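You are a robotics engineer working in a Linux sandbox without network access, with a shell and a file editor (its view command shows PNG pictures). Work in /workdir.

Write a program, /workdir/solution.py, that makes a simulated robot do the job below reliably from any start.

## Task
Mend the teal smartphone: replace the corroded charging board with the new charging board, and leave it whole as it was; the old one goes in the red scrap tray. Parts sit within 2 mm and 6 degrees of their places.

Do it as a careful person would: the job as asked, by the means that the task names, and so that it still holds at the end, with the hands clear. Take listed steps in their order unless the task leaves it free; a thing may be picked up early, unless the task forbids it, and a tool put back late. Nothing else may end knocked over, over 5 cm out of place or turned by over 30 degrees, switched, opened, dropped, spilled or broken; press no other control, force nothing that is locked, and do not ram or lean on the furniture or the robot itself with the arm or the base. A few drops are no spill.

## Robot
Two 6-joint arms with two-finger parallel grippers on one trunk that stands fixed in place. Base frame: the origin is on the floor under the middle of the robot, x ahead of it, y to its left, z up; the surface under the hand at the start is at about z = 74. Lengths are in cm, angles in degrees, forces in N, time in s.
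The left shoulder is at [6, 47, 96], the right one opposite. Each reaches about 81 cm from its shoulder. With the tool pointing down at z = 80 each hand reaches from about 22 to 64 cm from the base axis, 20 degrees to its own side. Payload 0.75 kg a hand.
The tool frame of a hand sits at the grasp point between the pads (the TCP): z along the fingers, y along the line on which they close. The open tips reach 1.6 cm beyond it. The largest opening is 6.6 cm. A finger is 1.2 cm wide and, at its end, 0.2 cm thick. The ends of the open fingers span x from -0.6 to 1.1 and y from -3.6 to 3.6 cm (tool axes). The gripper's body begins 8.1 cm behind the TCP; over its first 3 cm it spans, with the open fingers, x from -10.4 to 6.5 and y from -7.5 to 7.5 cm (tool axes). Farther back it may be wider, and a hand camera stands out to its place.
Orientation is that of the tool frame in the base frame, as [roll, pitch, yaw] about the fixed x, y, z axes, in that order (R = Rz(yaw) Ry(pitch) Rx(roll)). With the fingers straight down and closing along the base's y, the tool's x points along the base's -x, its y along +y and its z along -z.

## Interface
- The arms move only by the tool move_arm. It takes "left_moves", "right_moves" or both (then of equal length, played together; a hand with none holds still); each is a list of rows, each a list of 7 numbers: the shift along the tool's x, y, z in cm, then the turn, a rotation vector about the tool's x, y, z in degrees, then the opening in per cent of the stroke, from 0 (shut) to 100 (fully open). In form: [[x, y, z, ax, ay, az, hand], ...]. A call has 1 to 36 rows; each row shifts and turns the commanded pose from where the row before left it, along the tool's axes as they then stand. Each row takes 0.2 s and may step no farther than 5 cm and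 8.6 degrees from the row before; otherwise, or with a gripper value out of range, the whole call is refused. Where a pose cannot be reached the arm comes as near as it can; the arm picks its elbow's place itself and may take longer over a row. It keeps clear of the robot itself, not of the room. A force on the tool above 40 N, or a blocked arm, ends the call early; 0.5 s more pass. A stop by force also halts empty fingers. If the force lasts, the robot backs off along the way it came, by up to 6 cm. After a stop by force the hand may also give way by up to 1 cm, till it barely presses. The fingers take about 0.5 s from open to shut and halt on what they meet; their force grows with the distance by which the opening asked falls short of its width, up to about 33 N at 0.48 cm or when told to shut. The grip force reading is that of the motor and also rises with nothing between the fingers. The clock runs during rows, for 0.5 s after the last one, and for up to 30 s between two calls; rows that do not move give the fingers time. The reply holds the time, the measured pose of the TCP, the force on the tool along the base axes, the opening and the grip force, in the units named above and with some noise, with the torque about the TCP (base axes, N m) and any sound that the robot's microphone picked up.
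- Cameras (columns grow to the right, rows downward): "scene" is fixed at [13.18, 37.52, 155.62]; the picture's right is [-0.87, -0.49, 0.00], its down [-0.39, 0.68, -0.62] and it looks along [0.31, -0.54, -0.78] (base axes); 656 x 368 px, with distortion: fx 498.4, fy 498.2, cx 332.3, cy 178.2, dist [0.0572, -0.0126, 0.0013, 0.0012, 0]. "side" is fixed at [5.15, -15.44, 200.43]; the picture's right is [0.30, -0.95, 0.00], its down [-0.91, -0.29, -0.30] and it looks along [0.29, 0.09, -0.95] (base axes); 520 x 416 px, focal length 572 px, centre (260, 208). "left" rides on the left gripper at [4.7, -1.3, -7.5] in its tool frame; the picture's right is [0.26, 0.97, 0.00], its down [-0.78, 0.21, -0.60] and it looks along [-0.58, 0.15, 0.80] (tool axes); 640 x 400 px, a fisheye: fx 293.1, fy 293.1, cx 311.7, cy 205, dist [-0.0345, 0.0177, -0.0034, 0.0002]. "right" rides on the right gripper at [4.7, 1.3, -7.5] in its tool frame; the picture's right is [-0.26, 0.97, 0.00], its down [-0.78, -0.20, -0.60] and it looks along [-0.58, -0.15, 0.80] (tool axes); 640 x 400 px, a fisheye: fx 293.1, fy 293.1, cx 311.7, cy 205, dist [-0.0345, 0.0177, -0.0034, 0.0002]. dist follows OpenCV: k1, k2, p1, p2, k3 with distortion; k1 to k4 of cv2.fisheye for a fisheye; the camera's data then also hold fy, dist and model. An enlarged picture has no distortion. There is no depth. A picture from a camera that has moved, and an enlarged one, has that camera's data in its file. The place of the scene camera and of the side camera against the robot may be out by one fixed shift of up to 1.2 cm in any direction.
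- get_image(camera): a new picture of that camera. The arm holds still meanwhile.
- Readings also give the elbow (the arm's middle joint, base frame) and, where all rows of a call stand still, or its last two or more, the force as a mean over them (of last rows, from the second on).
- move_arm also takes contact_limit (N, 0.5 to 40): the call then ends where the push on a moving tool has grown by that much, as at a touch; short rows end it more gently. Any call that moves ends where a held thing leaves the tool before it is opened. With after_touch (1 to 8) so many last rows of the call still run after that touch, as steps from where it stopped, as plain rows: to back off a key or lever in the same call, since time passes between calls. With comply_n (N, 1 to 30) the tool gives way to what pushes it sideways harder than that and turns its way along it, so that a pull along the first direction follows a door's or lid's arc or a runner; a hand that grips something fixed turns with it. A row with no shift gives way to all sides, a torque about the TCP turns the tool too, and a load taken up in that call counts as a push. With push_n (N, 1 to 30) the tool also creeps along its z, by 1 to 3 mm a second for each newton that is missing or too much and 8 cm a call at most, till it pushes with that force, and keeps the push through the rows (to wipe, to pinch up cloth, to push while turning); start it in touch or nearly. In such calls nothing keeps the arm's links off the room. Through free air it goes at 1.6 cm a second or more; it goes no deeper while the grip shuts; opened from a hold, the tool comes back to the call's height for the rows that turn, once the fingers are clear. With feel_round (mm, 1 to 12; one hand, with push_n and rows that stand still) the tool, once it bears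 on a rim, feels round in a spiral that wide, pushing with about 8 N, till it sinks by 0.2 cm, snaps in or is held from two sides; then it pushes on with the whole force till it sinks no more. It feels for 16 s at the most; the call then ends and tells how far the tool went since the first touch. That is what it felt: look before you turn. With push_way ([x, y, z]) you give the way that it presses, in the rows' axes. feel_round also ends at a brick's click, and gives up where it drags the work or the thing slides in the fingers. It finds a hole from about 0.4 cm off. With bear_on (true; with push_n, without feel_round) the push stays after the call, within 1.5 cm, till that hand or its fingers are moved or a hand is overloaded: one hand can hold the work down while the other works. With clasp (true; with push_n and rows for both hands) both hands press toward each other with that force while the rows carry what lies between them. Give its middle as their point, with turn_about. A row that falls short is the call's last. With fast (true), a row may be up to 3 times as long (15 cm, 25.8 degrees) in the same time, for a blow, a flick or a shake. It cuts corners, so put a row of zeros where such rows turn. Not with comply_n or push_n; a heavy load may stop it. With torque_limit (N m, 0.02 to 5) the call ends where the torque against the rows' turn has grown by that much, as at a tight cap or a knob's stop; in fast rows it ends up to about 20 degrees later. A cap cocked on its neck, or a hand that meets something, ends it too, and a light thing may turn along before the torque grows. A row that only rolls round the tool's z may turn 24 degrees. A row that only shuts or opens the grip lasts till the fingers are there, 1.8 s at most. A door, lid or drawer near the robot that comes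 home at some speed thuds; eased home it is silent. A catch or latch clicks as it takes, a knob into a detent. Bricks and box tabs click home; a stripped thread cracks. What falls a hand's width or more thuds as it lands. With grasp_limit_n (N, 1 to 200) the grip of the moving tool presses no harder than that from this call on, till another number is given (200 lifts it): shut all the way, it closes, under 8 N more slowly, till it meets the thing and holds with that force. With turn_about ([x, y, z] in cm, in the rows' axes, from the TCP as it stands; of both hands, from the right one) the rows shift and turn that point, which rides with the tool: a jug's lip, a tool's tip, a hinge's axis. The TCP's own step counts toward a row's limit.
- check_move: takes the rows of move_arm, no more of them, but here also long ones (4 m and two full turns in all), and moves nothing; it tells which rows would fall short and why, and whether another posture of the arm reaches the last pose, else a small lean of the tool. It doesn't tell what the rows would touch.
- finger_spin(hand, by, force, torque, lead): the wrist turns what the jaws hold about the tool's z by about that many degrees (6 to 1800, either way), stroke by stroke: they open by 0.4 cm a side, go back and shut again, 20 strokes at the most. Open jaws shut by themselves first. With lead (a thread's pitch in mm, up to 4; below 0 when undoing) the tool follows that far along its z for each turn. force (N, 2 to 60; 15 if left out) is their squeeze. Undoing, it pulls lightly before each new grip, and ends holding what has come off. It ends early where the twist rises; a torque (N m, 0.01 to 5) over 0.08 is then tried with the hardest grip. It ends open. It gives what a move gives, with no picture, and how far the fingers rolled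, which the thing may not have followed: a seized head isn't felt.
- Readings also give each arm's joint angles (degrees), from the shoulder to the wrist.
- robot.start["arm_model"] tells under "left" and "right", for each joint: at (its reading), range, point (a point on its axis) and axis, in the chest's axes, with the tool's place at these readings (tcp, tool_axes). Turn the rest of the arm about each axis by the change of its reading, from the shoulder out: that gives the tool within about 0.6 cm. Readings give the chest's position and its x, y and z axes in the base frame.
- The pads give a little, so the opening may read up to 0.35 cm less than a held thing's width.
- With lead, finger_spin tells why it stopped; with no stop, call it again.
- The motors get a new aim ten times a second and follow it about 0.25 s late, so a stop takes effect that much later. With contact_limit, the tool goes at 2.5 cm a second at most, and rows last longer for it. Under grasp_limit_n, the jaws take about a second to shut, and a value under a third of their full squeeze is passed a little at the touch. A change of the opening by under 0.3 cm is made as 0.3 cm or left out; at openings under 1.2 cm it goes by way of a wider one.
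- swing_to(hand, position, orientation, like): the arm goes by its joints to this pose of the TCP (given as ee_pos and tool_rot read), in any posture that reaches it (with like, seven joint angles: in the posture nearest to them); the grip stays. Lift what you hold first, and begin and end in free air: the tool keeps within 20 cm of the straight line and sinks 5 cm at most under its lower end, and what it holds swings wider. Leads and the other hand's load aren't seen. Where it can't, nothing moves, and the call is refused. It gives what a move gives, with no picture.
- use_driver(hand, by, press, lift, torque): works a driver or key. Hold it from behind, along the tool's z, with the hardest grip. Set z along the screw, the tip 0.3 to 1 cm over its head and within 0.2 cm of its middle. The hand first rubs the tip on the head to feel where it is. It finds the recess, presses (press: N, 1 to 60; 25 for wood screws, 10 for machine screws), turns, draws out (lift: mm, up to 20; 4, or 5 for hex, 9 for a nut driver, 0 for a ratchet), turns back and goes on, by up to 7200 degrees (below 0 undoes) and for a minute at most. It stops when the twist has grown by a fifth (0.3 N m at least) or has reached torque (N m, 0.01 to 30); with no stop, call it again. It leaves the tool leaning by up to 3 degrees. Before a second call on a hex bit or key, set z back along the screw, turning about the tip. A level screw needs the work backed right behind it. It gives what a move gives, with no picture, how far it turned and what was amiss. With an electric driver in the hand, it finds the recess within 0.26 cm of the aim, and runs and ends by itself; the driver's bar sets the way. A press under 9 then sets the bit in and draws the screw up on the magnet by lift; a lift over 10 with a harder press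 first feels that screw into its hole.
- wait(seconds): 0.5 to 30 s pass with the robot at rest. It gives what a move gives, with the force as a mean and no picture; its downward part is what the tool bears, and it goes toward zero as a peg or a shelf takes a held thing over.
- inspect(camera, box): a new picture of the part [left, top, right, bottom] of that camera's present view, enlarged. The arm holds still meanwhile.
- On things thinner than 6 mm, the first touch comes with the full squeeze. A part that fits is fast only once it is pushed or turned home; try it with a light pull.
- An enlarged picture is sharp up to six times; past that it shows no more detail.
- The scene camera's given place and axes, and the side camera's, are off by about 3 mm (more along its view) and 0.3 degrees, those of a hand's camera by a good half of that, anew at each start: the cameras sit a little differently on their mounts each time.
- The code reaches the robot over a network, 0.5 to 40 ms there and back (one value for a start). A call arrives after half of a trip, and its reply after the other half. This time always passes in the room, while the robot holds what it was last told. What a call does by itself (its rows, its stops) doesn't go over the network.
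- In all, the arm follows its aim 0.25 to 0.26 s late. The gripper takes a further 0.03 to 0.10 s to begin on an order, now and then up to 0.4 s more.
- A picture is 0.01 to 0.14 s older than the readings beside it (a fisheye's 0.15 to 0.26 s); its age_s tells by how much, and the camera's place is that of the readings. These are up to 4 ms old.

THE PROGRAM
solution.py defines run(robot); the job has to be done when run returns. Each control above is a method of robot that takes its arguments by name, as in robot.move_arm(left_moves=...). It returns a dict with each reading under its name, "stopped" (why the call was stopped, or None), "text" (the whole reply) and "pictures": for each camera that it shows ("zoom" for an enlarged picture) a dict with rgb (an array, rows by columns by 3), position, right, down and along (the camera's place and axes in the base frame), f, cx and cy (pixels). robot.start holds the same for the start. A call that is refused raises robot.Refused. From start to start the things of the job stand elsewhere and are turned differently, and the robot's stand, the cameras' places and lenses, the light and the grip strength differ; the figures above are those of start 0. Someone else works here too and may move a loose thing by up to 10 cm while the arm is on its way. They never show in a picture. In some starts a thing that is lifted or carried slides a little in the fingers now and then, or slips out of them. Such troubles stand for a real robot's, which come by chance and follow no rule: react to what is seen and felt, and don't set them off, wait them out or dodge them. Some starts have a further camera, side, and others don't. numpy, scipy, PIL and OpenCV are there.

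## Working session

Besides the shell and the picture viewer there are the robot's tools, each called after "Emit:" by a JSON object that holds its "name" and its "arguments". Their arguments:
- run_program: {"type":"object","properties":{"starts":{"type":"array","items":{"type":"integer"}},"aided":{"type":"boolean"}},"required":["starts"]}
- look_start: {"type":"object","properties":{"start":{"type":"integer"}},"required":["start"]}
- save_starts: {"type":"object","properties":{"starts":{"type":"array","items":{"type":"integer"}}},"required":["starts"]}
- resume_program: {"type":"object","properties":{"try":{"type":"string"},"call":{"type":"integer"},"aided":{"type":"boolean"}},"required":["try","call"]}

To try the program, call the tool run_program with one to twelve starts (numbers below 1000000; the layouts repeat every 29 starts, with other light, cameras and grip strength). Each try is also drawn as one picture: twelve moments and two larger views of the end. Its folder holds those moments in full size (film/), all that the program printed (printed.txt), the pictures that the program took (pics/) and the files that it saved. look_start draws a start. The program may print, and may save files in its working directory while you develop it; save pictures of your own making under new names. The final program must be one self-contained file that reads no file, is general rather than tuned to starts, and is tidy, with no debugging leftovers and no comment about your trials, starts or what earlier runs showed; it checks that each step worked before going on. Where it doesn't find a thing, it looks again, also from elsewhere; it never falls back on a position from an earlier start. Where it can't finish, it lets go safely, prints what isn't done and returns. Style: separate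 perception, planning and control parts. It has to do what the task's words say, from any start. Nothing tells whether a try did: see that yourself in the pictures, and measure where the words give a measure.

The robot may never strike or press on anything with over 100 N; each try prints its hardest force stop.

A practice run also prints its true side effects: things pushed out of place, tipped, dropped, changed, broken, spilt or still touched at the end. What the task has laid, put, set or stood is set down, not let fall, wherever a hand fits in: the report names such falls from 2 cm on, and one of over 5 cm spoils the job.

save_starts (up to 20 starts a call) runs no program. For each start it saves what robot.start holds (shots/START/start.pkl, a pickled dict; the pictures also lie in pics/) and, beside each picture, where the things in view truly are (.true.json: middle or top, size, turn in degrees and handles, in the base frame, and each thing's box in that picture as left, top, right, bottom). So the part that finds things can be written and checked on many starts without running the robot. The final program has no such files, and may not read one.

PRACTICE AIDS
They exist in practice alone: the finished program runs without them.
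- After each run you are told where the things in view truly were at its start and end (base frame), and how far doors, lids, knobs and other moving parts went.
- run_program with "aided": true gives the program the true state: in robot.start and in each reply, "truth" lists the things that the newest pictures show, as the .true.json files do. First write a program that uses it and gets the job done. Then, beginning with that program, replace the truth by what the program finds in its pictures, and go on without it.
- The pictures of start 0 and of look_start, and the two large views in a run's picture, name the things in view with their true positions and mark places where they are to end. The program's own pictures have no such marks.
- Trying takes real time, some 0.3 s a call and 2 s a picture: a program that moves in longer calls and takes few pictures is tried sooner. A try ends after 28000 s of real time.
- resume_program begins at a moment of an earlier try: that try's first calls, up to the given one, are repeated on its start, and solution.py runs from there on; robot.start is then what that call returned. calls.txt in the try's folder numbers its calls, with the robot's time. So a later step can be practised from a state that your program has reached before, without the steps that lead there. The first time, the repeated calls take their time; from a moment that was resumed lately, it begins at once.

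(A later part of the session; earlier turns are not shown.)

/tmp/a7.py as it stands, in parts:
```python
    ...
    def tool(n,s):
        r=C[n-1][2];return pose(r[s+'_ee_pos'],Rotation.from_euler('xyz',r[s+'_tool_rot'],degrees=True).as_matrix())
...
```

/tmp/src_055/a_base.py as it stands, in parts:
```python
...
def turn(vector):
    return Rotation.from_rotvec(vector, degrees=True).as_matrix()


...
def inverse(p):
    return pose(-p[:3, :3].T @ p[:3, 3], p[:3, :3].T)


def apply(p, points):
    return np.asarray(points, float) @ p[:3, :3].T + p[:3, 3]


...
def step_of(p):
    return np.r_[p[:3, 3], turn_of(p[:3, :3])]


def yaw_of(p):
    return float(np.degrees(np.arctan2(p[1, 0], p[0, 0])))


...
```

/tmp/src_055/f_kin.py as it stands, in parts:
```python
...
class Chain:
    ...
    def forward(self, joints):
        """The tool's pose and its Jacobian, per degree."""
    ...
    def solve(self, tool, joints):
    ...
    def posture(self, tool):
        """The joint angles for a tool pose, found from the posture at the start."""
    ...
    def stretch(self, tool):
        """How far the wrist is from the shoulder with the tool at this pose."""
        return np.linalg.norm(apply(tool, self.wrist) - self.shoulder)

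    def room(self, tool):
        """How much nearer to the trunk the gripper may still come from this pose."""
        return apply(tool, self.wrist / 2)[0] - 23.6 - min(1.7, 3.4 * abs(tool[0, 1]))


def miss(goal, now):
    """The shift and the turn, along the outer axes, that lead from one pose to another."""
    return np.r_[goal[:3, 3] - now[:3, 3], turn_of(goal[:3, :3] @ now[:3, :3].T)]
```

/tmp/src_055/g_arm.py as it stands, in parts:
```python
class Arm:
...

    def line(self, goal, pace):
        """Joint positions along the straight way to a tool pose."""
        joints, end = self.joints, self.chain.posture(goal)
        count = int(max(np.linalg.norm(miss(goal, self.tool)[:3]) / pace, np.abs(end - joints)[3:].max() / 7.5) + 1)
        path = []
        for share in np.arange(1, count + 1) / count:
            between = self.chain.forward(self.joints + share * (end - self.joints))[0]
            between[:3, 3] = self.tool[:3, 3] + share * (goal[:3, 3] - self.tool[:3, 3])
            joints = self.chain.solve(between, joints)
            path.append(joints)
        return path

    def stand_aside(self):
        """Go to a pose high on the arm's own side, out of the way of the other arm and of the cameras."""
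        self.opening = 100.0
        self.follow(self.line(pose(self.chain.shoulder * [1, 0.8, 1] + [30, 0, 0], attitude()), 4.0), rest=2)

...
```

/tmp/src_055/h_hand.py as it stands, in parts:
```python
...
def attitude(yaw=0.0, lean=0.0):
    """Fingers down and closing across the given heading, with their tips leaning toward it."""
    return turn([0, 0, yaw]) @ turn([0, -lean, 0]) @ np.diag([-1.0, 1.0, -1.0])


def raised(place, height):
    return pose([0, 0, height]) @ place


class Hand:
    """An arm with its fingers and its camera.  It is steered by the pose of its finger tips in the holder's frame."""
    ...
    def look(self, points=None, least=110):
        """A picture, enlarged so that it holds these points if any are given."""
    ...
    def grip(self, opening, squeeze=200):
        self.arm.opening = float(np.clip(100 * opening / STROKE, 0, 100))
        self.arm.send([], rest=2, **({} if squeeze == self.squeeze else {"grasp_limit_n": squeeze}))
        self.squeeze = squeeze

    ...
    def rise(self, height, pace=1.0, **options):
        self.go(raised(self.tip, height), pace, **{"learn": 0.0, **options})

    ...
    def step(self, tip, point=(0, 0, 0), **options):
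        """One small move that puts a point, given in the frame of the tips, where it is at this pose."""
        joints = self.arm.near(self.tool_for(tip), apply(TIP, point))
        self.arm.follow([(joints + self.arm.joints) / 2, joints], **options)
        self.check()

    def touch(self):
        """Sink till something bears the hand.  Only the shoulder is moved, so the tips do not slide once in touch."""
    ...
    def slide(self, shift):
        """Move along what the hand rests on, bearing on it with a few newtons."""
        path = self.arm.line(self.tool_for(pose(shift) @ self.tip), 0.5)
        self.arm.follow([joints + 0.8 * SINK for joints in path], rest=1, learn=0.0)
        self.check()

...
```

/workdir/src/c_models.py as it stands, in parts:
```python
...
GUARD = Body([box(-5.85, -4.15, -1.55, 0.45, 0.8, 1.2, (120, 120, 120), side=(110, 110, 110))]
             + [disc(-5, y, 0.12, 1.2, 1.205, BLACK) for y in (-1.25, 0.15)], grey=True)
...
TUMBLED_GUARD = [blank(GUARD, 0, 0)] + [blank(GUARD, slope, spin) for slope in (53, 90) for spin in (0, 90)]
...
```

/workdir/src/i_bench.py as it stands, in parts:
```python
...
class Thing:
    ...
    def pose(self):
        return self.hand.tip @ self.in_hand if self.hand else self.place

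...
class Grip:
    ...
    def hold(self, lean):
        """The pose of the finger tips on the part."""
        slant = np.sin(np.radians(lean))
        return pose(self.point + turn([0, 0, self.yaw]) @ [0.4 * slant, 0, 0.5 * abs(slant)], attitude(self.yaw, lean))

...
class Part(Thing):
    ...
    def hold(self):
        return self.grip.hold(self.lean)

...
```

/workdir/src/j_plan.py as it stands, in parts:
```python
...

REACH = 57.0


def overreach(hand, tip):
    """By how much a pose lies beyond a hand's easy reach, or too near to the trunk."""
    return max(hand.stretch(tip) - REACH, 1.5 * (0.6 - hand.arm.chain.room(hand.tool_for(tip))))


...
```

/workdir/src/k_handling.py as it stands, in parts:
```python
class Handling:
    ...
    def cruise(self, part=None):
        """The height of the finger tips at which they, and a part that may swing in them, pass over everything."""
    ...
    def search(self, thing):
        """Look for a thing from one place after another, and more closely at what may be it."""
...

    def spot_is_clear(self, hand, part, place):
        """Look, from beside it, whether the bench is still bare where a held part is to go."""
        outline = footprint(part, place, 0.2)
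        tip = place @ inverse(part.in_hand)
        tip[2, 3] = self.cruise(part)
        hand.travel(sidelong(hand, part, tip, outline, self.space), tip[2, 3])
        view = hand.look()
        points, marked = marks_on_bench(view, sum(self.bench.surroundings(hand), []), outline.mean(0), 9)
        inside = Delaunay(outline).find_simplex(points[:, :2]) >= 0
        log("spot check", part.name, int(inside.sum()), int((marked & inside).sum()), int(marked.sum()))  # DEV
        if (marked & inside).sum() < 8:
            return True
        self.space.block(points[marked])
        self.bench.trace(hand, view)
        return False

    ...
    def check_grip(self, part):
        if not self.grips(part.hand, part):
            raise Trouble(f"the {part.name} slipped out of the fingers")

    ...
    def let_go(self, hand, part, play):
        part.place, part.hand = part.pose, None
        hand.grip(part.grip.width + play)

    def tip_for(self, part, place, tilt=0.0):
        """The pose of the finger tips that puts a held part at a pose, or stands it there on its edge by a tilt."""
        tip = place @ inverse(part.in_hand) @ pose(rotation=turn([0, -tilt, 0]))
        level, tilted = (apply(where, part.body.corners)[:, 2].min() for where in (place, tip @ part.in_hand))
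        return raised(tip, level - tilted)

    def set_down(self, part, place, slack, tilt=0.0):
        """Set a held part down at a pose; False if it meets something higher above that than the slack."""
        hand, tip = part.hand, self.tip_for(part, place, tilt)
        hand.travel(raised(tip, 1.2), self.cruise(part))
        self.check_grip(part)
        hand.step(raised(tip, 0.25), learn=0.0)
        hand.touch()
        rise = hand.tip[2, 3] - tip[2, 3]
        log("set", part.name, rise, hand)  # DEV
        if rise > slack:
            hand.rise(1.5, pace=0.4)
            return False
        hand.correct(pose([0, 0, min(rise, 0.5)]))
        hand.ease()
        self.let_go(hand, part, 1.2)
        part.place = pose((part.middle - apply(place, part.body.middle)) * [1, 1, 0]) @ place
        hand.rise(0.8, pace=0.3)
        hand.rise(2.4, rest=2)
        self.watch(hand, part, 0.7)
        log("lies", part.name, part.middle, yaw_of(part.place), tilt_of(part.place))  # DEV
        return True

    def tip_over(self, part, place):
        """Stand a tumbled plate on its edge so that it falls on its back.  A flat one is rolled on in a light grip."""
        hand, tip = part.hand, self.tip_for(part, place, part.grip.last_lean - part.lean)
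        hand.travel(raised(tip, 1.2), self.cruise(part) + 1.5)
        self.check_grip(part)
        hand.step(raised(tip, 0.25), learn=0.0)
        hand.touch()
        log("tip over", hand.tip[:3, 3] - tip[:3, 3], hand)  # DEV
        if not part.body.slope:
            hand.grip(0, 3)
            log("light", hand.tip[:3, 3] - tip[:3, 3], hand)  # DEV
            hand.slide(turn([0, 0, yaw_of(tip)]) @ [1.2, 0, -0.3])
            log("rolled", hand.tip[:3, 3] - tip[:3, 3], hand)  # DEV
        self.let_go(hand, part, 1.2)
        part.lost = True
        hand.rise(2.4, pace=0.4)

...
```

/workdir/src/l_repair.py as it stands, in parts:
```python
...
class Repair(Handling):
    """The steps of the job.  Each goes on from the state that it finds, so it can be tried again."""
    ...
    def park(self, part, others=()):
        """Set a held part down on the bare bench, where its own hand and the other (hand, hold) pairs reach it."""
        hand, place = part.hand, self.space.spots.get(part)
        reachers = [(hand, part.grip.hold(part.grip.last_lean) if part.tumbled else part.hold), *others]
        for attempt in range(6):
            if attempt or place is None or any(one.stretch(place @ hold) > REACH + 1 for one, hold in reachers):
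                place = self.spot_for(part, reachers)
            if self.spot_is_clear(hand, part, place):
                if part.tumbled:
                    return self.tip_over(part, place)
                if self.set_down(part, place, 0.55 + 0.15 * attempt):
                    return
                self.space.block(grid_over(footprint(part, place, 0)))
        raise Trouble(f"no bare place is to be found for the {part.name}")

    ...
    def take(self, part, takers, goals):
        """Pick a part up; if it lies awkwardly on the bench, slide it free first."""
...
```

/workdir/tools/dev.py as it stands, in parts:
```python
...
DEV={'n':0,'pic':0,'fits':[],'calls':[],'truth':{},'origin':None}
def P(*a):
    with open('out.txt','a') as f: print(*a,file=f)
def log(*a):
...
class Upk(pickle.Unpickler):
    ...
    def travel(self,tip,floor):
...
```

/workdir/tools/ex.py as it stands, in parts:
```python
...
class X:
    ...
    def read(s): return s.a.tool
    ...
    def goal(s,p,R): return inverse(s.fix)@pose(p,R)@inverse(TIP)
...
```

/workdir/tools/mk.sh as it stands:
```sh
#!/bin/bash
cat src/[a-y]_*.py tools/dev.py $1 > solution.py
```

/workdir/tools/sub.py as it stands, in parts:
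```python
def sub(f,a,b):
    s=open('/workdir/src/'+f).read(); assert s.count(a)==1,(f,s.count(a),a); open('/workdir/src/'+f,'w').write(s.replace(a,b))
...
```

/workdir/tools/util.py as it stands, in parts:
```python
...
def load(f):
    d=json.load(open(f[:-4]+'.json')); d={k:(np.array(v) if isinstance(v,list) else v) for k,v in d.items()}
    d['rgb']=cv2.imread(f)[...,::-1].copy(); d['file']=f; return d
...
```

```bash
cd /workdir; cut -c1-260 runs/058_start2070/out.txt | tail -60
```

```text
92 search connector guard 0.69 [-16.85  14.74  -1.2 ] 0 0.73 [-16.82  14.81  -1.22] 139.37 0.32
   T new -5.8,12.5,-0.1 y0 t0 z-0.3 | battery -0.9,0,0.6 y0 t0 z0.4 | spk -5,1.5,0.8 y0 t0 z0.4 | coil -11.8,-11,-1.1 y0 t0 z-1.4 | frame 0,0,0.6 y0 t0 z0.0 | cable -1,-0.8,0.5 y0 t0 z0.3 | guard -16.8,14.6,-1.2 y140 t180 z-1.4 | cover -16.8,-3.1,-0.9 y0 t0 z-
97 resembles connector guard 0.39
101 resembles connector guard 0.89
101 pick connector guard 0.65 [-0.04  0.02 -0.71] | r tip [-17.3   14.31  -0.14] F [1. 4. 2.] gap 3.27 off [0.7 0. ]
103 touch 0.42 | r tip [-17.25  14.39  -0.58] F [ 0.  3. 12.] gap 3.25 off [ 1.9 -0.2]
106 eased 0.06 [ 0.13 -0.02  0.1 ] | r tip [-17.22  14.4   -0.52] F [ 0. -0. -5.] gap 3.27 off [-0.8 -0. ]
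107 grip -30 1 1.4 [ 0.15 -0.02  0.08] | r tip [-17.21  14.42  -0.5 ] F [-2.  0.  0.] gap 1.57 off [-0.9  0. ]
108 lift 0.45 [ 0.03 -0.02  0.48]
109 lift 1.0 [0.04 0.01 1.08]
109 spot connector guard [-11.5    9.75  -1.2 ] 0.0 1
111   !! ['stopped in row 28 (right hand): the force on the tool passed its limit at 40 N (the readings are from after the stop); the commanded pose is now the measured one'] stopped in row 28 (right hand): the force on the tool passed its limit at 40 N (the r
111 TROUBLE the right arm stopped in row 28 (right hand): the force on the tool passed its limit at 40 N (the readings are from after the stop); the commanded pose is now the measured one
113   !! ['stopped in row 6 (right hand): the force on the tool passed its limit at 40 N (the readings are from after the stop); the commanded pose is now the measured one'] stopped in row 6 (right hand): the force on the tool passed its limit at 40 N (the rea
113 TROUBLE the right arm stopped in row 6 (right hand): the force on the tool passed its limit at 40 N (the readings are from after the stop); the commanded pose is now the measured one
117 spot check connector guard 74 0 0
122 tip over [-0.21  0.19  0.2 ] | r tip [-11.71  10.14   0.04] F [-1. -4. 10.] gap 1.57 off [ 1.5 -0. ]
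123 light [-0.35 -0.04 -0.34] | r tip [-11.85   9.91  -0.5 ] F [-10. -10.   8.] gap 1.7 off [ 1.1 -0.1]
124 rolled [-0.46 -0.89 -0.66] | r tip [-11.96   9.05  -0.81] F [10. 13. -8.] gap 1.68 off [-1.3  0.9]
132 search connector guard 0.38 [-12.57  10.82  -1.2 ] 90 0.75 [-12.48  10.17  -0.57] 93.11 0.31
132 search connector guard 0.38 [-12.57  10.82  -1.2 ] 90 0.77 [-12.58  10.16  -0.42] 93.44 0.29
   T guard -12.6,10.1,-0.4 y3 t90 z-1.4
135 resembles connector guard 0.99
140 resembles connector guard 0.97
140 pick connector guard 2.24 [ 0.   0.1 -2.2] | r tip [-12.5   10.35   1.07] F [10. 17. -3.] gap 3.27 off [-0.8 -0.2]
142 touch 0.37 | r tip [-12.3   10.42  -0.92] F [-14. -21.  10.] gap 3.25 off [1.2 0.4]
145 eased 0.08 [-0.28 -0.15  0.08] | r tip [-12.3   10.41  -0.84] F [ 3.  5. -5.] gap 3.27 off [-1.4  0.2]
148 touch 0.03 | r tip [-12.53  10.06  -0.9 ] F [-13. -20.   8.] gap 3.25 off [1.2 0.4]
151 eased 0.1 [0.08 0.11 0.06] | r tip [-12.54  10.06  -0.8 ] F [-2. -6. -5.] gap 3.27 off [-1.4  0.2]
152 grip 15 0 1.4 [ 0.06  0.09 -0.02] | r tip [-12.52  10.08  -0.72] F [-4. -5. -1.] gap 1.6 off [-1.4  0.4]
153 lift 0.45 [0.09 0.14 0.81]
153 spot connector guard [-11.5   9.   -0.4] -90.0 1
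157 spot check connector guard 0 0 0
162 tip over [-0.04  0.05  0.42] | r tip [-11.54   9.    -0.65] F [-6. -7. 12.] gap 1.57 off [1.6 0.1]
170 search connector guard 0.93 [-12.11   8.64  -1.2 ] 0 0.92 [-12.08   8.71  -1.15] 3.43 0.45
170 search connector guard 0.93 [-12.11   8.64  -1.2 ] 53 0.45 [-12.13   8.72  -0.6 ] 3.38 0.62
170 search connector guard 0.93 [-12.11   8.64  -1.2 ] 90 0.36 [-12.47   8.84  -0.4 ] 3.38 0.12
   T guard -12,8.6,-1.2 y184 t180 z-1.4
174 resembles connector guard 1.0
178 resembles connector guard 0.9
178 pick connector guard 0.65 [-0.03  0.03 -0.77] | r tip [-11.5    7.93   0.05] F [3. 3. 3.] gap 3.27 off [0.6 0.5]
180 touch 0.22 | r tip [-11.57   7.98  -0.66] F [ -9. -10.  12.] gap 3.25 off [1.6 0.3]
185 eased 0.04 [ 0.05 -0.07  0.12] | r tip [-11.59   8.01  -0.62] F [ 8. 10. -4.] gap 3.27 off [-0.6  0.3]
186 grip -30 0 1.4 [ 0.01 -0.04  0.11] | r tip [-11.55   7.98  -0.61] F [5. 6. 0.] gap 1.57 off [-0.5  0.2]
187 lift 0.45 [-0.01 -0.07  0.61]
187 spot connector guard [-12.25  10.25  -1.2 ] 90.0 1
189   !! ['stopped in row 14 (right hand): the force on the tool passed its limit at 40 N (the readings are from after the stop); the commanded pose is now the measured one'] stopped in row 14 (right hand): the force on the tool passed its limit at 40 N (the r
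189 TROUBLE the right arm stopped in row 14 (right hand): the force on the tool passed its limit at 40 N (the readings are from after the stop); the commanded pose is now the measured one
191   !! ['stopped in row 6 (right hand): the force on the tool passed its limit at 40 N (the readings are from after the stop); the commanded pose is now the measured one'] stopped in row 6 (right hand): the force on the tool passed its limit at 40 N (the rea
191 TROUBLE the right arm stopped in row 6 (right hand): the force on the tool passed its limit at 40 N (the readings are from after the stop); the commanded pose is now the measured one
193   !! ['stopped in row 4 (right hand): the force on the tool passed its limit at 40 N (the readings are from after the stop); the commanded pose is now the measured one'] stopped in row 4 (right hand): the force on the tool passed its limit at 40 N (the rea
193 TROUBLE the right arm stopped in row 4 (right hand): the force on the tool passed its limit at 40 N (the readings are from after the stop); the commanded pose is now the measured one
197 spot check connector guard 0 0 0
202 tip over [ 0.19 -0.03 -0.05] | r tip [-11.72  10.22  -0.08] F [0. 2. 8.] gap 1.57 off [1.1 0.2]
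203 light [ 0.18 -0.07 -0.19] | r tip [-11.73  10.18  -0.22] F [ 0. -1.  7.] gap 1.68 off [0.9 0.3]
204 rolled [-0.7  -0.1  -0.55] | r tip [-12.61  10.15  -0.58] F [ 6. 21. -7.] gap 1.68 off [-1.5  0.5]
212 search connector guard 0.78 [-12.68  10.33  -1.2 ] None 1.14 [-12.61  10.34  -1.16] 89.6 0.41
212 search connector guard 0.78 [-12.68  10.33  -1.2 ] 0 0.45 [-12.72  10.49  -1.2 ] -0.38 0.71
   T guard -12.6,10.2,-1.2 y90 t0 z-1.4
END call 212 real 294
```

```bash
cd /workdir; cat > /tmp/c.py <<'EOF'
import pickle,sys,numpy as np
D=pickle.load(open('/workdir/runs/'+sys.argv[1]+'/dev.pkl','rb'));n0=D['n']-len(D['calls']);o=D['origin']
for c in range(int(sys.argv[2]),int(sys.argv[3])+1):
    k,a,r=D['calls'][c-n0-1];s='left' if 'left_moves' in a else 'right'
    print(c,k,len(a.get(s+'_moves',[])),'t',r['time_s'],(np.array(r[s+'_ee_pos'])-o).round(1),r[s+'_tool_rot'],'F',r[s+'_force'],'q',r[s+'_joint angles'],'elb',r[s+'_elbow'],(r.get('stopped') or '')[:20])
EOF
python3 /tmp/c.py 058_start2070 109 124; python3 /tmp/c.py 058_start2070 187 204; cat src/f_kin.py
```

```text
109 move_arm 3 t 168.8 [-18.1  14.    1.7] [-179.7, -31.9, 52.1] F [6.7, 19.6, -9.1] q [69.2, 49.4, 0.0, 75.0, -20.0, 26.1, -147.4] elb [15.51, -22.1, 110.99] 
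110 move_arm 3 t 170.0 [-18.1  13.9   3.6] [-179.7, -31.7, 52.0] F [3.1, 6.5, -8.9] q [69.2, 47.2, 0.0, 75.0, -18.3, 28.4, -149.1] elb [15.29, -22.7, 111.99] 
111 move_arm 36 t 176.2 [-16.    7.    3.7] [176.2, -16.0, -56.0] F [11.2, 23.5, -3.2] q [65.6, 69.8, 0.0, 24.9, -11.6, 96.9, -58.1] elb [18.49, -19.5, 100.81] stopped in row 28 (r
112 move_arm 2 t 177.1 [-15.9   7.5   6.1] [177.8, -15.1, -56.1] F [13.0, 26.1, -4.5] q [65.7, 68.3, 0.0, 23.2, -11.7, 98.4, -58.6] elb [18.41, -19.61, 101.59] 
113 move_arm 7 t 178.8 [-16.5   4.3   6.9] [178.2, -21.5, -83.9] F [-8.8, -19.6, 0.7] q [64.2, 69.1, 0.0, 21.3, -10.1, 108.8, -33.2] elb [19.1, -19.81, 101.1] stopped in row 6 (ri
114 move_arm 1 t 179.7 [-16.4   4.5   7.5] [178.4, -20.9, -83.7] F [-6.5, -14.5, -1.1] q [64.2, 68.9, 0.0, 20.5, -10.1, 109.1, -33.6] elb [19.1, -19.89, 101.18] 
115 move_arm 7 t 181.7 [-17.1   2.7   4.6] [177.5, -25.8, -89.9] F [-5.0, -11.2, 6.2] q [63.8, 69.8, 0.0, 25.6, -9.4, 108.9, -26.9] elb [19.3, -19.89, 100.8] 
116 wait 0 t 182.7 [-17.1   2.7   4.6] [177.5, -25.8, -89.9] F [-6.0, -11.6, 5.2] q [63.8, 69.8, 0.0, 25.6, -9.4, 108.9, -26.9] elb [19.3, -19.89, 100.8] 
187 move_arm 3 t 287.6 [-11.8   7.2   1.1] [179.9, -31.7, 94.5] F [5.2, 6.3, -10.1] q [51.0, 48.5, 0.0, 78.1, 38.4, 35.5, 108.1] elb [22.61, -26.5, 111.43] 
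188 move_arm 3 t 288.8 [-11.8   7.2   3.8] [179.9, -31.7, 94.4] F [5.5, 7.4, -9.7] q [50.9, 45.4, 0.0, 78.3, 36.1, 37.8, 111.2] elb [22.1, -27.18, 112.8] 
189 move_arm 20 t 292.0 [-11.9   8.7   5.1] [176.5, -25.0, 154.6] F [8.0, 8.8, 3.4] q [50.8, 69.2, 0.0, 25.6, 25.1, 88.0, 75.4] elb [25.1, -23.58, 101.12] stopped in row 14 (r
190 move_arm 1 t 292.7 [-12.1   8.5   4.1] [177.3, -25.4, 153.8] F [17.6, 22.2, -5.4] q [50.7, 69.4, 0.0, 27.1, 25.4, 87.0, 75.4] elb [25.1, -23.7, 101.03] 
191 move_arm 10 t 294.3 [-13.4   6.8   4.2] [178.7, -24.4, 167.1] F [2.1, 3.7, -1.6] q [51.5, 69.3, 0.0, 27.0, 22.5, 93.2, 64.1] elb [24.78, -23.39, 101.0] stopped in row 6 (ri
192 move_arm 1 t 295.0 [-13.1   7.2   5.8] [177.4, -23.7, 167.7] F [-15.9, -20.3, 0.4] q [51.5, 68.9, 0.0, 24.4, 22.5, 94.7, 64.6] elb [24.8, -23.39, 101.19] 
193 move_arm 5 t 296.3 [-14.2   5.4   6.3] [178.6, -23.9, -178.6] F [-14.9, -18.5, 2.2] q [52.4, 68.8, 0.0, 23.7, 19.7, 101.3, 52.7] elb [24.42, -23.1, 101.3] stopped in row 4 (ri
194 move_arm 1 t 297.1 [-14.2   5.4   6.1] [178.6, -23.9, -179.1] F [2.9, 3.6, -3.8] q [52.3, 69.0, 0.0, 23.9, 19.8, 100.9, 53.0] elb [24.39, -23.22, 101.19] 
195 move_arm 6 t 298.9 [-14.8   4.3   4.1] [-179.8, -25.5, -175.3] F [3.2, 3.5, 5.3] q [52.5, 69.5, 0.0, 27.0, 18.9, 100.8, 48.4] elb [24.4, -23.1, 100.9] 
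196 wait 0 t 299.9 [-14.8   4.3   4.1] [-179.8, -25.5, -175.3] F [1.5, 0.9, 5.0] q [52.5, 69.5, 0.0, 27.0, 18.9, 100.8, 48.4] elb [24.4, -23.1, 100.9] 
# ----------------------------------------------------------------------------- control

class Chain:
    """The kinematics of one arm, in the base frame."""

    LIVE = [0, 1, 3, 4, 5, 6]

    def __init__(self, start, side):
        model = start["arm_model"][side]
        chest = np.array(start["chest position"]).round(1)
        self.zero = np.array(model["at"])[self.LIVE]
        self.range = np.array(model["range"])[self.LIVE]
        self.points = np.array(model["point"])[self.LIVE] + chest
        self.axes = np.array(model["axis"])[self.LIVE]
        self.axes /= np.linalg.norm(self.axes, axis=1, keepdims=True)
        self.tool = pose(model["tcp"] + chest, Rotation.from_matrix(np.transpose(model["tool_axes"])).as_matrix())
        self.shoulder, self.wrist = self.points[1], apply(inverse(self.tool), self.points[4])

    def forward(self, joints):
        """The tool's pose and its Jacobian, per degree."""
        carried, axes, points = np.eye(4), [], []
        for axis, point, rotation in zip(self.axes, self.points, turn(self.axes * (joints - self.zero)[:, None])):
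            axes.append(carried[:3, :3] @ axis)
            points.append(apply(carried, point))
            carried = carried @ pose(point - rotation @ point, rotation)
        tool = carried @ self.tool
        return tool, np.c_[np.radians(np.cross(axes, tool[:3, 3] - np.array(points))), axes].T

    def solve(self, tool, joints):
        for _ in range(80):
            now, jacobian = self.forward(joints)
            step = np.linalg.solve(jacobian.T @ jacobian + 1e-5 * np.eye(6), jacobian.T @ miss(tool, now))
            joints = joints + step * min(1.0, 15 / (np.abs(step).max() + 1e-12))
            if np.abs(step).max() < 1e-4:
                break
        return joints

    def posture(self, tool):
        """The joint angles for a tool pose, found from the posture at the start."""
        heading = tool[:3, 3] - self.shoulder, self.tool[:3, 3] - self.shoulder
        guess = self.zero.copy()
        guess[0] += wrap(np.degrees(np.arctan2(*heading[0][1::-1]) - np.arctan2(*heading[1][1::-1]))) * self.axes[0, 2]
        guess[5] += yaw_of(tool @ inverse(self.forward(guess)[0])) * np.sign(self.axes[5, 2])
        joints = self.solve(tool, guess)
        joints[5] = self.range[5].mean() + wrap(joints[5] - self.range[5].mean())
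        return joints

    def stretch(self, tool):
        """How far the wrist is from the shoulder with the tool at this pose."""
        return np.linalg.norm(apply(tool, self.wrist) - self.shoulder)

    def room(self, tool):
        """How much nearer to the trunk the gripper may still come from this pose."""
        return apply(tool, self.wrist / 2)[0] - 23.6 - min(1.7, 3.4 * abs(tool[0, 1]))


def miss(goal, now):
    """The shift and the turn, along the outer axes, that lead from one pose to another."""
    return np.r_[goal[:3, 3] - now[:3, 3], turn_of(goal[:3, :3] @ now[:3, :3].T)]

Traceback (most recent call last):
  File "/tmp/c.py", line 5, in <module>
    print(c,k,len(a.get(s+'_moves',[])),'t',r['time_s'],(np.array(r[s+'_ee_pos'])-o).round(1),r[s+'_tool_rot'],'F',r[s+'_force'],'q',r[s+'_joint angles'],'elb',r[s+'_elbow'],(r.get('stopped') or '')[:20])
                                            ~^^^^^^^^^^
KeyError: 'time_s'
Traceback (most recent call last):
  File "/tmp/c.py", line 5, in <module>
    print(c,k,len(a.get(s+'_moves',[])),'t',r['time_s'],(np.array(r[s+'_ee_pos'])-o).round(1),r[s+'_tool_rot'],'F',r[s+'_force'],'q',r[s+'_joint angles'],'elb',r[s+'_elbow'],(r.get('stopped') or '')[:20])
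                                            ~^^^^^^^^^^
KeyError: 'time_s'
```

View /workdir/runs/058_start2070/film.png

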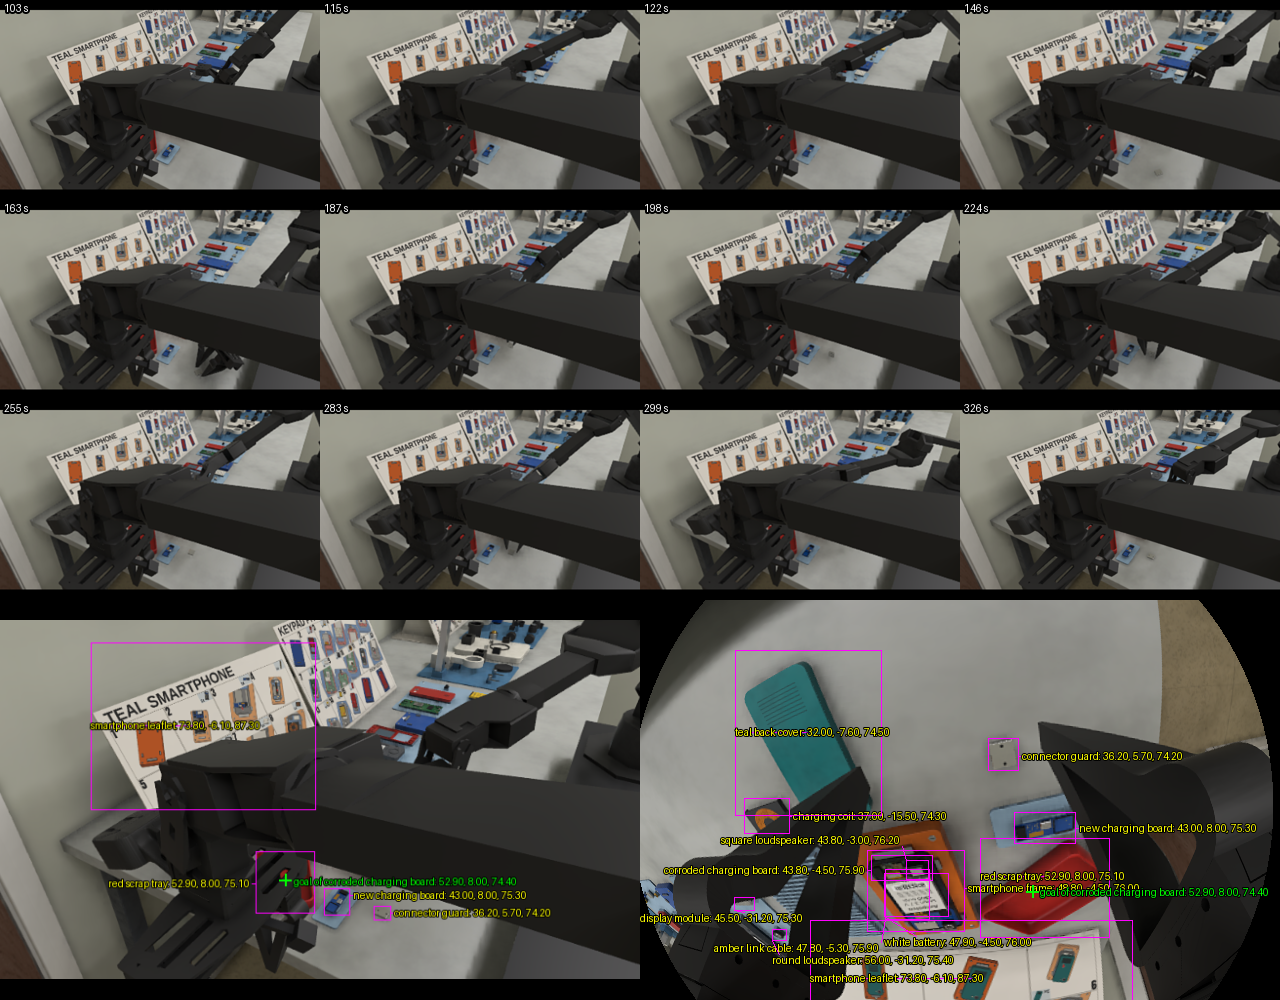

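```bash
cd /workdir; cat > /tmp/stops.py <<'EOF'
import pickle,sys,glob,numpy as np
for f in sorted(glob.glob('/workdir/runs/0[345]*/dev.pkl')):
    if f.split('/')[3][:3]<'039': continue
    try: D=pickle.load(open(f,'rb'))
    except Exception as e: continue
    n0=D['n']-len(D['calls']);o=D['origin']
    for i,(k,a,r) in enumerate(D['calls']):
        if 'force' in (r.get('stopped') or ''):
            s='left' if 'left_moves' in a else 'right'
            print(f.split('/')[3],n0+i+1,len(a.get(s+'_moves',[])),r['stopped'][8:16],(np.array(r[s+'_ee_pos'])-(0 if o is None else o)).round(1),r[s+'_tool_rot'],'F',r[s+'_force'],'elbow',r[s+'_joint angles'][3],'gap',r[s+'_finger_gap'])
EOF
python3 /tmp/stops.py; grep -n -i "stop" runs/040_start1005/calls.txt runs/040_start1010/calls.txt | cut -c1-250; cat runs/040_start1005/printed.txt runs/040_start1010/printed.txt | cut -c1-200
```

```text
041_start2003 340 3 in row 3 [ 2.5 -1.   2.4] [-179.5, 19.4, -172.6] F [-6.5, 10.6, -0.5] elbow 39.0 gap 1.27
041_start2006 356 3 in row 3 [ 0.3 12.1  3. ] [-168.8, 22.4, 80.9] F [-8.4, 6.6, 2.6] elbow 43.7 gap 1.52
042_start2015 447 3 in row 3 [-0.7 -0.4  2.3] [177.2, 1.0, -175.6] F [-3.2, 3.8, 2.3] elbow 53.1 gap 4.29
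042_start2019 691 3 in row 3 [0.2 0.1 3.2] [178.9, 16.2, 177.6] F [-3.9, 6.8, 1.2] elbow 52.4 gap 0.0
042_start2019 704 3 in row 3 [0.1 0.2 3.1] [179.7, 16.5, 176.9] F [-4.5, 6.4, 1.3] elbow 54.6 gap 0.0
042_start2019 756 3 in row 3 [0.2 0.2 3. ] [178.9, 15.5, 177.2] F [7.4, -10.3, 0.1] elbow 52.0 gap 0.0
046_start2027 157 2 in row 1 [-4.7 -0.7  3.5] [179.0, 0.9, 90.6] F [-5.2, -6.8, 0.7] elbow 67.7 gap 1.83
046_start2028 402 6 in row 3 [0.6 0.3 2. ] [177.4, -17.5, 4.7] F [-4.6, -6.9, -2.6] elbow 50.2 gap 4.13
046_start2028 403 5 in row 4 [0.5 0.6 2.7] [177.8, -17.7, 4.9] F [-1.7, -0.2, 2.3] elbow 50.4 gap 4.21
046_start2029 370 3 in row 3 [-5.8 10.4  2.3] [-178.0, 21.3, -179.0] F [-11.9, -27.2, 0.8] elbow 38.3 gap 0.64
052_start2042 204 3 in row 3 [ 2.8 -0.5  2.4] [176.9, 19.9, 176.5] F [-13.8, 16.2, 0.6] elbow 46.8 gap 1.29
053_start2050 630 3 in row 3 [-1.5 -7.4  0.7] [157.5, -2.5, 169.2] F [-6.2, -2.5, 2.3] elbow 83.6 gap 1.54
055_start2071 499 3 in row 3 [-8.8 -9.4  1.3] [-179.9, 18.1, 92.5] F [-10.2, 13.5, 2.8] elbow 56.1 gap 3.06
058_start2070 111 36 in row 2 [-16.    7.    3.7] [176.2, -16.0, -56.0] F [11.2, 23.5, -3.2] elbow 24.9 gap 1.57
058_start2070 113 7 in row 6 [-16.5   4.3   6.9] [178.2, -21.5, -83.9] F [-8.8, -19.6, 0.7] elbow 21.3 gap 1.57
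058_start2070 189 20 in row 1 [-11.9   8.7   5.1] [176.5, -25.0, 154.6] F [8.0, 8.8, 3.4] elbow 25.6 gap 1.57
058_start2070 191 10 in row 6 [-13.4   6.8   4.2] [178.7, -24.4, 167.1] F [2.1, 3.7, -1.6] elbow 27.0 gap 1.57
058_start2070 193 5 in row 4 [-14.2   5.4   6.3] [178.6, -23.9, -178.6] F [-14.9, -18.5, 2.2] elbow 23.7 gap 1.57
The new charging board is in, the phone is closed, and the old board lies in the scrap tray.
The new charging board is in, the phone is closed, and the old board lies in the scrap tray.
```

```bash
cd /workdir; cat > /tmp/e.py <<'EOF'
exec(open('/workdir/tools/sub.py').read())
between('g_arm.py','    def line(self','    def stand_aside','''    def line(self, goal, pace):
        """Joint positions along the straight way to a tool pose, drawn in where that would stretch the arm further."""
        chain, joints, end = self.chain, self.joints, self.chain.posture(goal)
        count = int(max(np.linalg.norm(miss(goal, self.tool)[:3]) / pace, np.abs(end - joints)[3:].max() / 7.5) + 1)
        path, farthest = [], max(chain.stretch(self.tool), chain.stretch(goal), REACH)
        for share in np.arange(1, count + 1) / count:
            between = chain.forward(self.joints + share * (end - self.joints))[0]
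            between[:3, 3] = self.tool[:3, 3] + share * (goal[:3, 3] - self.tool[:3, 3])
            outward = (apply(between, chain.wrist) - chain.shoulder)[:2]
            between[:2, 3] -= outward * max(0.0, chain.stretch(between) / farthest - 1)
            joints = chain.solve(between, joints)
            path.append(joints)
        return path

''')
sub('j_plan.py','''REACH = 57.0


def overreach''','''def overreach''')
sub('f_kin.py','''class Chain:''','''REACH = 57.0


class Chain:''')
sub('k_handling.py','''    def spot_is_clear(self, hand, part, place):''','''    def spot_is_clear(self, hand, part, place, tilt):''')
sub('k_handling.py','''        tip = place @ inverse(part.in_hand)
        tip[2, 3] = self.cruise(part)
        hand.travel(sidelong''','''        tip = self.tip_for(part, place, tilt)
        tip[2, 3] = self.cruise(part)
        hand.travel(sidelong''')
sub('k_handling.py','''    def tip_over(self, part, place):''','''    def tip_over(self, part, place, tilt):''')
sub('k_handling.py','''self.tip_for(part, place, part.grip.last_lean - part.lean)''','''self.tip_for(part, place, tilt)''')
sub('l_repair.py','''        reachers = [(hand, part.grip.hold(part.grip.last_lean) if part.tumbled else part.hold), *others]
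''','''        tilt = part.grip.last_lean - part.lean if part.tumbled else 0
        reachers = [(hand, part.grip.hold(part.lean + change)) for change in {tilt / 2, tilt}] + list(others)
''')
sub('l_repair.py','self.spot_is_clear(hand, part, place):','self.spot_is_clear(hand, part, place, tilt / 2):')
sub('l_repair.py','self.tip_over(part, place)','self.tip_over(part, place, tilt)')
EOF
python3 /tmp/e.py; sed -n 1,8p src/j_plan.py
cat > tools/hook_flip.py <<'EOF'
_G=Hand.travel.__globals__;import json
_cfg=json.load(open('/workdir/dev.json'));_V=[None]
def tip_over(self, part, place, tilt):
    sq,ease,back,down,last=_V[0]
    hand, tip = part.hand, self.tip_for(part, place, last-part.lean)
    hand.travel(raised(tip, 1.2), self.cruise(part) + 1.5)
    self.check_grip(part)
    hand.step(raised(tip, 0.25), learn=0.0)
    hand.touch();t0=hand.tip.copy();R=turn([0,0,-yaw_of(tip)])
    def L(n):
        hand.look(apply(hand.tip,[[0,0,0]]));t=DEV['truth']['connector guard'];log(n,R@(hand.tip[:3,3]-t0[:3,3]),hand.arm.force.round(),hand.arm.gap,'tilt',t[1]['tilt'],t[0])
    L('touch')
    if ease: hand.ease()
    hand.grip(0, sq);L('light')
    hand.slide(turn([0, 0, yaw_of(tip)]) @ [back, 0, -down]);L('rolled')
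    self.let_go(hand, part, 1.2)
    part.lost = True
    hand.rise(2.4, pace=0.4);L('end')
def take_out(self,part):
    if part is not self.bench.stack[3]: return _out(self,part)
    if part.seated: _out(self,part)
    while _cfg['variants']:
        _V[0]=_cfg['variants'].pop(0);P('--- variant',_V[0])
        t=DEV['truth']['connector guard'][1]
        if t['tilt']%180>10 and t['tilt']%180<170:
            Repair.tip_over=_tip;part.lost=True;self.search(part);self.take(part,[],[]);self.park(part);self.active.look();t=DEV['truth']['connector guard'][1]
        Repair.tip_over=tip_over
        part.body=TUMBLED_GUARD[0];part.lost=False;part.place=pose(np.r_[(np.array(t['centre'])-DEV['origin'])[:2],-1.2],yaw=t['yaw']+90)@pose(-GUARD.middle)
        self.take(part,[],[]);self.park(part)
_out,_tip=Repair.take_out,Repair.tip_over;Repair.take_out=take_out
EOF
echo '{"resume":"055_start2073/s3.pkl","stop":4,"hook":"hook_flip.py","variants":[[3,0,1.2,0.3,45],[3,1,2.0,0.5,45],[6,1,2.0,0.5,45],[6,0,2.0,0.5,45],[10,0,2.0,0.5,45],[3,0,2.0,0.5,45]]}' > dev.json; tools/mk.sh; grep "===== 3" runs/055_start2073/out.txt runs/055_start2067/out.txt runs/055_start2068/out.txt
```

```text
# ----------------------------------------------------------------------------- planning

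def overreach(hand, tip):
    """By how much a pose lies beyond a hand's easy reach, or too near to the trunk."""
    return max(hand.stretch(tip) - REACH, 1.5 * (0.6 - hand.arm.chain.room(hand.tool_for(tip))))


def easiest_lean(hand, tips, leans=LEANS):
runs/055_start2073/out.txt:===== 3 take out the connector guard call 85 real 262 cpu 36
runs/055_start2067/out.txt:===== 3 take out the connector guard call 81 real 225 cpu 36
runs/055_start2068/out.txt:===== 3 take out the connector guard call 84 real 230 cpu 30
```

Emit:
{"name": "resume_program", "arguments": {"try": "055_start2073", "call": 85, "aided": true}}

```text
start 2073: the program ran to its end; ended at 227 s after 94 calls; force stops 0; side effects: none; picture: runs/059_start2073/film.png
truly, at the start (base frame, cm): new charging board middle [38.0, 18.0, 75.3], turned -90.0 degrees; smartphone frame middle [43.8, 5.5, 76.0], turned -90.0 degrees; teal back cover middle [43.8, 5.5, 76.3], turned -90.0 degrees; scrap top [48.5, 19.5, 74.4], turned -90.0 degrees; red scrap tray middle [48.5, 19.5, 75.1], turned -90.0 degrees; display module middle [40.5, -21.2, 75.3], turned -90.0 degrees; round loudspeaker middle [51.0, -21.2, 75.4], turned -90.0 degrees
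truly, at the end (base frame, cm): new charging board middle [38.0, 18.0, 75.3], turned -90.0 degrees; white battery middle [42.9, 5.5, 76.0], turned -90.0 degrees; square loudspeaker middle [38.8, 7.0, 76.2], turned -90.0 degrees; charging coil middle [28.7, -3.7, 74.3], turned 0.0 degrees; smartphone frame middle [43.8, 5.5, 76.0], turned -90.0 degrees; amber link cable middle [42.8, 4.7, 75.9], turned -90.0 degrees; connector guard middle [35.1, 25.9, 74.2], turned -178.0 degrees; teal back cover middle [29.9, 14.6, 74.5], turned 0.0 degrees; corroded charging board middle [38.8, 5.5, 75.9], turned -90.0 degrees; scrap top [48.5, 19.5, 74.4], turned -90.0 degrees; red scrap tray middle [48.5, 19.5, 75.1], turned -90.0 degrees; rubber keypad middle [40.5, -38.0, 75.4], turned -90.0 degrees; white torch lamp middle [40.5, -32.0, 75.4], turned -90.0 degrees; earpiece capsule middle [40.5, -27.3, 75.3], turned -90.0 degrees; display module middle [40.5, -21.2, 75.3], turned -90.0 degrees; front housing middle [53.0, -38.0, 75.6], turned -90.0 degrees
Trying again: the left arm stopped short of a pose out of its reach.
Trying again: the left arm stopped short of a pose out of its reach.
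Trying again: the left arm stopped short of a pose out of its reach.
Trying again: the left arm stopped short of a pose out of its reach.
Trying again: the left arm stopped short of a pose out of its reach.
```

```bash
cd /workdir; grep -E "variant|tilt |TROUBLE|grip |FAILED|Error|spot |!!" runs/059_start2073/out.txt | cut -c1-170 | tail -70
```

```text
98   !! ['heard: pop'] None
98 grip 0 0 0.6 [ 0.02 -0.01  0.08] | l tip [-5.01 -0.54  0.88] F [-0. -0.  0.] gap 1.58 off [-1.2  0.1]
103 spot check connector guard 925 273 1809
103 spot connector guard [-8.  20.  -1.2] 90.0 1
106 spot check connector guard 925 0 5045
--- variant [3, 0, 1.2, 0.3, 45]
131 grip -30 0 1.4 [0.04 0.11 0.1 ] | l tip [-7.66 20.12 -1.06] F [ 4. -2.  0.] gap 1.58 off [-1.1  0.3]
136 spot check connector guard 975 0 5151
144 touch [-0.01  0.01  0.  ] [-0. -1. 13.] 1.58 tilt 74 144
147 light [ 0.11 -0.16 -0.32] [-0. -1.  6.] 1.67 tilt 81 147
150 rolled [ 1.32 -0.51 -0.96] [ 5. -4.  6.] 1.67 tilt 119 150
154 end [ 1.38 -0.98  1.59] [  5.  -8. -12.] 3.08 tilt 180 154
--- variant [3, 1, 2.0, 0.5, 45]
158 TROUBLE the left arm stopped short of a pose out of its reach
--- variant [6, 1, 2.0, 0.5, 45]
163 TROUBLE the left arm stopped short of a pose out of its reach
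--- variant [6, 0, 2.0, 0.5, 45]
168 TROUBLE the left arm stopped short of a pose out of its reach
--- variant [10, 0, 2.0, 0.5, 45]
173 TROUBLE the left arm stopped short of a pose out of its reach
--- variant [3, 0, 2.0, 0.5, 45]
178 TROUBLE the left arm stopped short of a pose out of its reach
```

```bash
cd /workdir; sed -i "s/^    k,a,r=D\['calls'\]\[c-n0-1\];s=.*/    k,a,r=D['calls'][c-n0-1];s='left' if 'left_moves' in a else 'right'\n    if k!='move_arm': continue/" /tmp/c.py; python3 /tmp/c.py 059_start2073 151 164; python3 - <<'EOF'
import pickle
D=pickle.load(open('/workdir/runs/059_start2073/dev.pkl','rb'));n0=D['n']-len(D['calls'])
for c in (158,163): print(D['calls'][c-n0-1][2]['text'][:700]); 
import numpy as np
for m in D['moves']:
    if m['n'] in(158,163): print(m['path'].round(1),m['got'].round(1))
EOF
python3 - <<'EOF'
import pickle
s=pickle.load(open('/workdir/shots/0/start.pkl','rb')) if __import__('os').path.exists('/workdir/shots/0/start.pkl') else None
print(s['arm_model']['left']['range'],s['arm_model']['right']['range'])
EOF
```

```text
151 move_arm 2 t 197.8 [-10.   20.8   0.2] [178.6, 44.7, -176.8] F [-0.5, -0.5, 10.1] q [57.7, 29.4, 0.0, 139.0, -105.2, 40.4, 162.5] elb [16.58, 30.19, 119.2] 
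152 move_arm 7 t 199.7 [-10.   20.9   2.7] [178.9, 44.8, -176.7] F [4.4, -8.8, -11.8] q [57.7, 23.6, 0.0, 140.3, -100.4, 39.5, 156.1] elb [15.3, 32.17, 121.1] 
155 move_arm 31 t 207.5 [-10.3  20.1   3.1] [178.1, -30.2, 6.7] F [0.5, -3.7, -6.9] q [51.6, 17.8, 0.0, 136.2, -74.3, 25.3, -53.6] elb [15.19, 35.4, 122.69] 
158 move_arm 3 t 209.4 [-10.2  19.9   3.2] [177.6, -30.5, 6.9] F [1.3, -2.3, 2.1] q [51.6, 17.8, 0.0, 136.2, -75.3, 25.2, -52.5] elb [15.2, 35.42, 122.82] 
159 move_arm 2 t 210.3 [-9.9 19.9  4.3] [177.1, -31.4, 7.1] F [-0.8, 0.1, -8.8] q [51.3, 15.8, 0.0, 136.2, -73.8, 25.7, -54.8] elb [14.7, 36.1, 123.21] 
160 move_arm 3 t 211.5 [-9.9 20.   3.4] [177.9, -31.0, 6.8] F [-7.4, 7.8, 4.7] q [51.3, 17.8, 0.0, 135.8, -75.3, 25.7, -53.0] elb [15.28, 35.39, 122.7] 
163 move_arm 3 t 213.6 [-10.   20.    2.5] [178.0, -31.0, 6.7] F [2.7, -2.7, 4.7] q [51.4, 19.5, 0.0, 135.9, -78.9, 25.2, -49.0] elb [15.8, 34.81, 122.28] 
164 move_arm 4 t 214.9 [-9.8 19.9  4.2] [177.7, -31.5, 6.7] F [1.1, -1.9, -9.2] q [51.4, 16.3, 0.0, 135.9, -73.8, 26.1, -55.0] elb [14.79, 35.91, 123.09] 
time_s: 209.4
left_ee_pos: [33.57, 25.42, 78.61]
left_tool_rot: [177.6, -30.5, 6.9]
left_force: [1.3, -2.3, 2.1]
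left_ft_torque: [0.1, -0.04, 0.04]
left_finger_gap: 3.08
left_grip_force: 0.2
left_joint angles: [51.6, 17.8, 0.0, 136.2, -75.3, 25.2, -52.5]
left_elbow: [15.2, 35.42, 122.82]
left hand out of reach, approached as far as the arm can: row 1 (row 1: the arm would meet the robot's body; short by 1.3 cm and 1.0 degrees)
right_ee_pos: [35.92, -37.67, 96.42]
right_tool_rot: [178.9, 0.7, 180.0]
right_force: [0.2, -0.9, -0.3]
right_ft_torque: [-0.03, 0.0, 0.01]
right_finger_gap: 6.61
right_grip_force: 0.1
right_joint angles: [16.8, -6.1, 0.0, 115.7, 0.9, 69.5, 16.4]
right_elbow: [8.59, -4
time_s: 213.6
left_ee_pos: [33.82, 25.49, 77.91]
left_tool_rot: [178.0, -31.0, 6.7]
left_force: [2.7, -2.7, 4.7]
left_ft_torque: [0.26, -0.16, 0.23]
left_finger_gap: 3.08
left_grip_force: 0.0
left_joint angles: [51.4, 19.5, 0.0, 135.9, -78.9, 25.2, -49.0]
left_elbow: [15.8, 34.81, 122.28]
left hand out of reach, approached as far as the arm can: row 2 (row 2: the arm would meet the robot's body; short by 0.5 cm and 0.0 degrees)
right_ee_pos: [35.92, -37.67, 96.42]
right_tool_rot: [178.9, 0.7, 180.0]
right_force: [0.9, -0.3, -0.3]
right_ft_torque: [0.0, 0.0, 0.0]
right_finger_gap: 6.61
right_grip_force: 0.0
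right_joint angles: [16.8, -6.1, 0.0, 115.7, 0.9, 69.5, 16.4]
right_elbow: [8.59, -46.
[[ 51.8  19.2 136.3 -77.4  25.  -50.1]
 [ 52.   20.7 136.3 -80.1  24.8 -47. ]
 [ 52.1  22.2 136.3 -82.8  24.5 -43.9]] [ 51.6  17.8 136.1 -75.2  25.2 -52.6]
[[ 51.6  19.3 135.9 -77.7  25.2 -50.1]
 [ 51.9  20.7 136.1 -80.3  24.9 -46.9]
 [ 52.1  22.2 136.3 -82.9  24.5 -43.9]] [ 51.5  19.5 135.8 -78.8  25.3 -49.1]
[[-175.0, 175.0], [-104.0, 70.0], [0.0, 0.0], [2.0, 178.0], [-175.0, 175.0], [-105.0, 126.0], [-175.0, 175.0]] [[-175.0, 175.0], [-104.0, 70.0], [0.0, 0.0], [2.0, 178.0], [-175.0, 175.0], [-105.0, 126.0], [-175.0, 175.0]]
```

```bash
cd /workdir; cat > tools/hook_room.py <<'EOF'
import re
_h=[h for h in job.hands if h.side=='left'][0];_a=_h.arm;_R=[]
for _y in(-8,6,20,30):
  for _yaw in(0,45,90,135,180,-135,-90,-45):
    for _lean in(-30,0,30,45):
        _t=pose([44,_y,76.0],attitude(_yaw,_lean));_hi=pose([40,_y+5,84],attitude(_yaw,0))
        _rows=[];_p=_a.aim
        _L=[pose([40,_y+5,84],attitude(_yaw/2,0)),_hi]+[pose([-0.75*k,0,0])@_t for k in range(34)]
        for _q in _L: _rows.append([*map(float,step_of(inverse(_p)@_q)),50.0]);_p=_q
        try: _x=job.robot.check_move(left_moves=_rows)['text']
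        except Exception as e: _x='REFUSED '+str(e)
        _R.append((_y,_yaw,_lean,_x,[(_a.chain.room(q),_a.chain.stretch(q)) for q in _L]))
pickle.dump(_R,open('room.pkl','wb'))
EOF
echo '{"resume":"055_start2073/s3.pkl","stop":3,"hook":"hook_room.py"}' > dev.json; tools/mk.sh
```

```text
(no output)
```

Emit:
{"name": "resume_program", "arguments": {"try": "055_start2073", "call": 85}}

```text
start 2073: the program ran to its end; ended at 122 s after 128 calls; force stops 0; side effects: none; picture: runs/060_start2073/film.png
truly, at the start (base frame, cm): new charging board middle [38.0, 18.0, 75.3], turned -90.0 degrees; smartphone frame middle [43.8, 5.5, 76.0], turned -90.0 degrees; teal back cover middle [43.8, 5.5, 76.3], turned -90.0 degrees; scrap top [48.5, 19.5, 74.4], turned -90.0 degrees; red scrap tray middle [48.5, 19.5, 75.1], turned -90.0 degrees; display module middle [40.5, -21.2, 75.3], turned -90.0 degrees; round loudspeaker middle [51.0, -21.2, 75.4], turned -90.0 degrees
truly, at the end (base frame, cm): new charging board middle [38.0, 18.0, 75.3], turned -90.0 degrees; white battery middle [42.9, 5.5, 76.0], turned -90.0 degrees; square loudspeaker middle [38.8, 7.1, 76.2], turned -90.0 degrees; charging coil middle [28.7, -3.7, 74.3], turned 0.0 degrees; smartphone frame middle [43.8, 5.5, 76.0], turned -90.0 degrees; amber link cable middle [42.8, 4.7, 75.9], turned -90.0 degrees; connector guard middle [38.8, 4.9, 76.4], turned -90.0 degrees; teal back cover middle [29.3, 5.8, 74.5], turned 0.0 degrees; corroded charging board middle [38.8, 5.5, 75.9], turned -90.0 degrees; scrap top [48.5, 19.5, 74.4], turned -90.0 degrees; rubber keypad middle [40.5, -38.0, 75.4], turned -90.0 degrees; display module middle [40.5, -21.2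, 75.3], turned -90.0 degrees; white torch lamp middle [40.5, -32.0, 75.4], turned -90.0 degrees; earpiece capsule middle [40.5, -27.3, 75.3], turned -90.0 degrees; front housing middle [53.0, -38.0, 75.6], turned -90.0 degrees; grey chassis middle [53.0, -29.0, 75.7], turned -90.0 degrees
```

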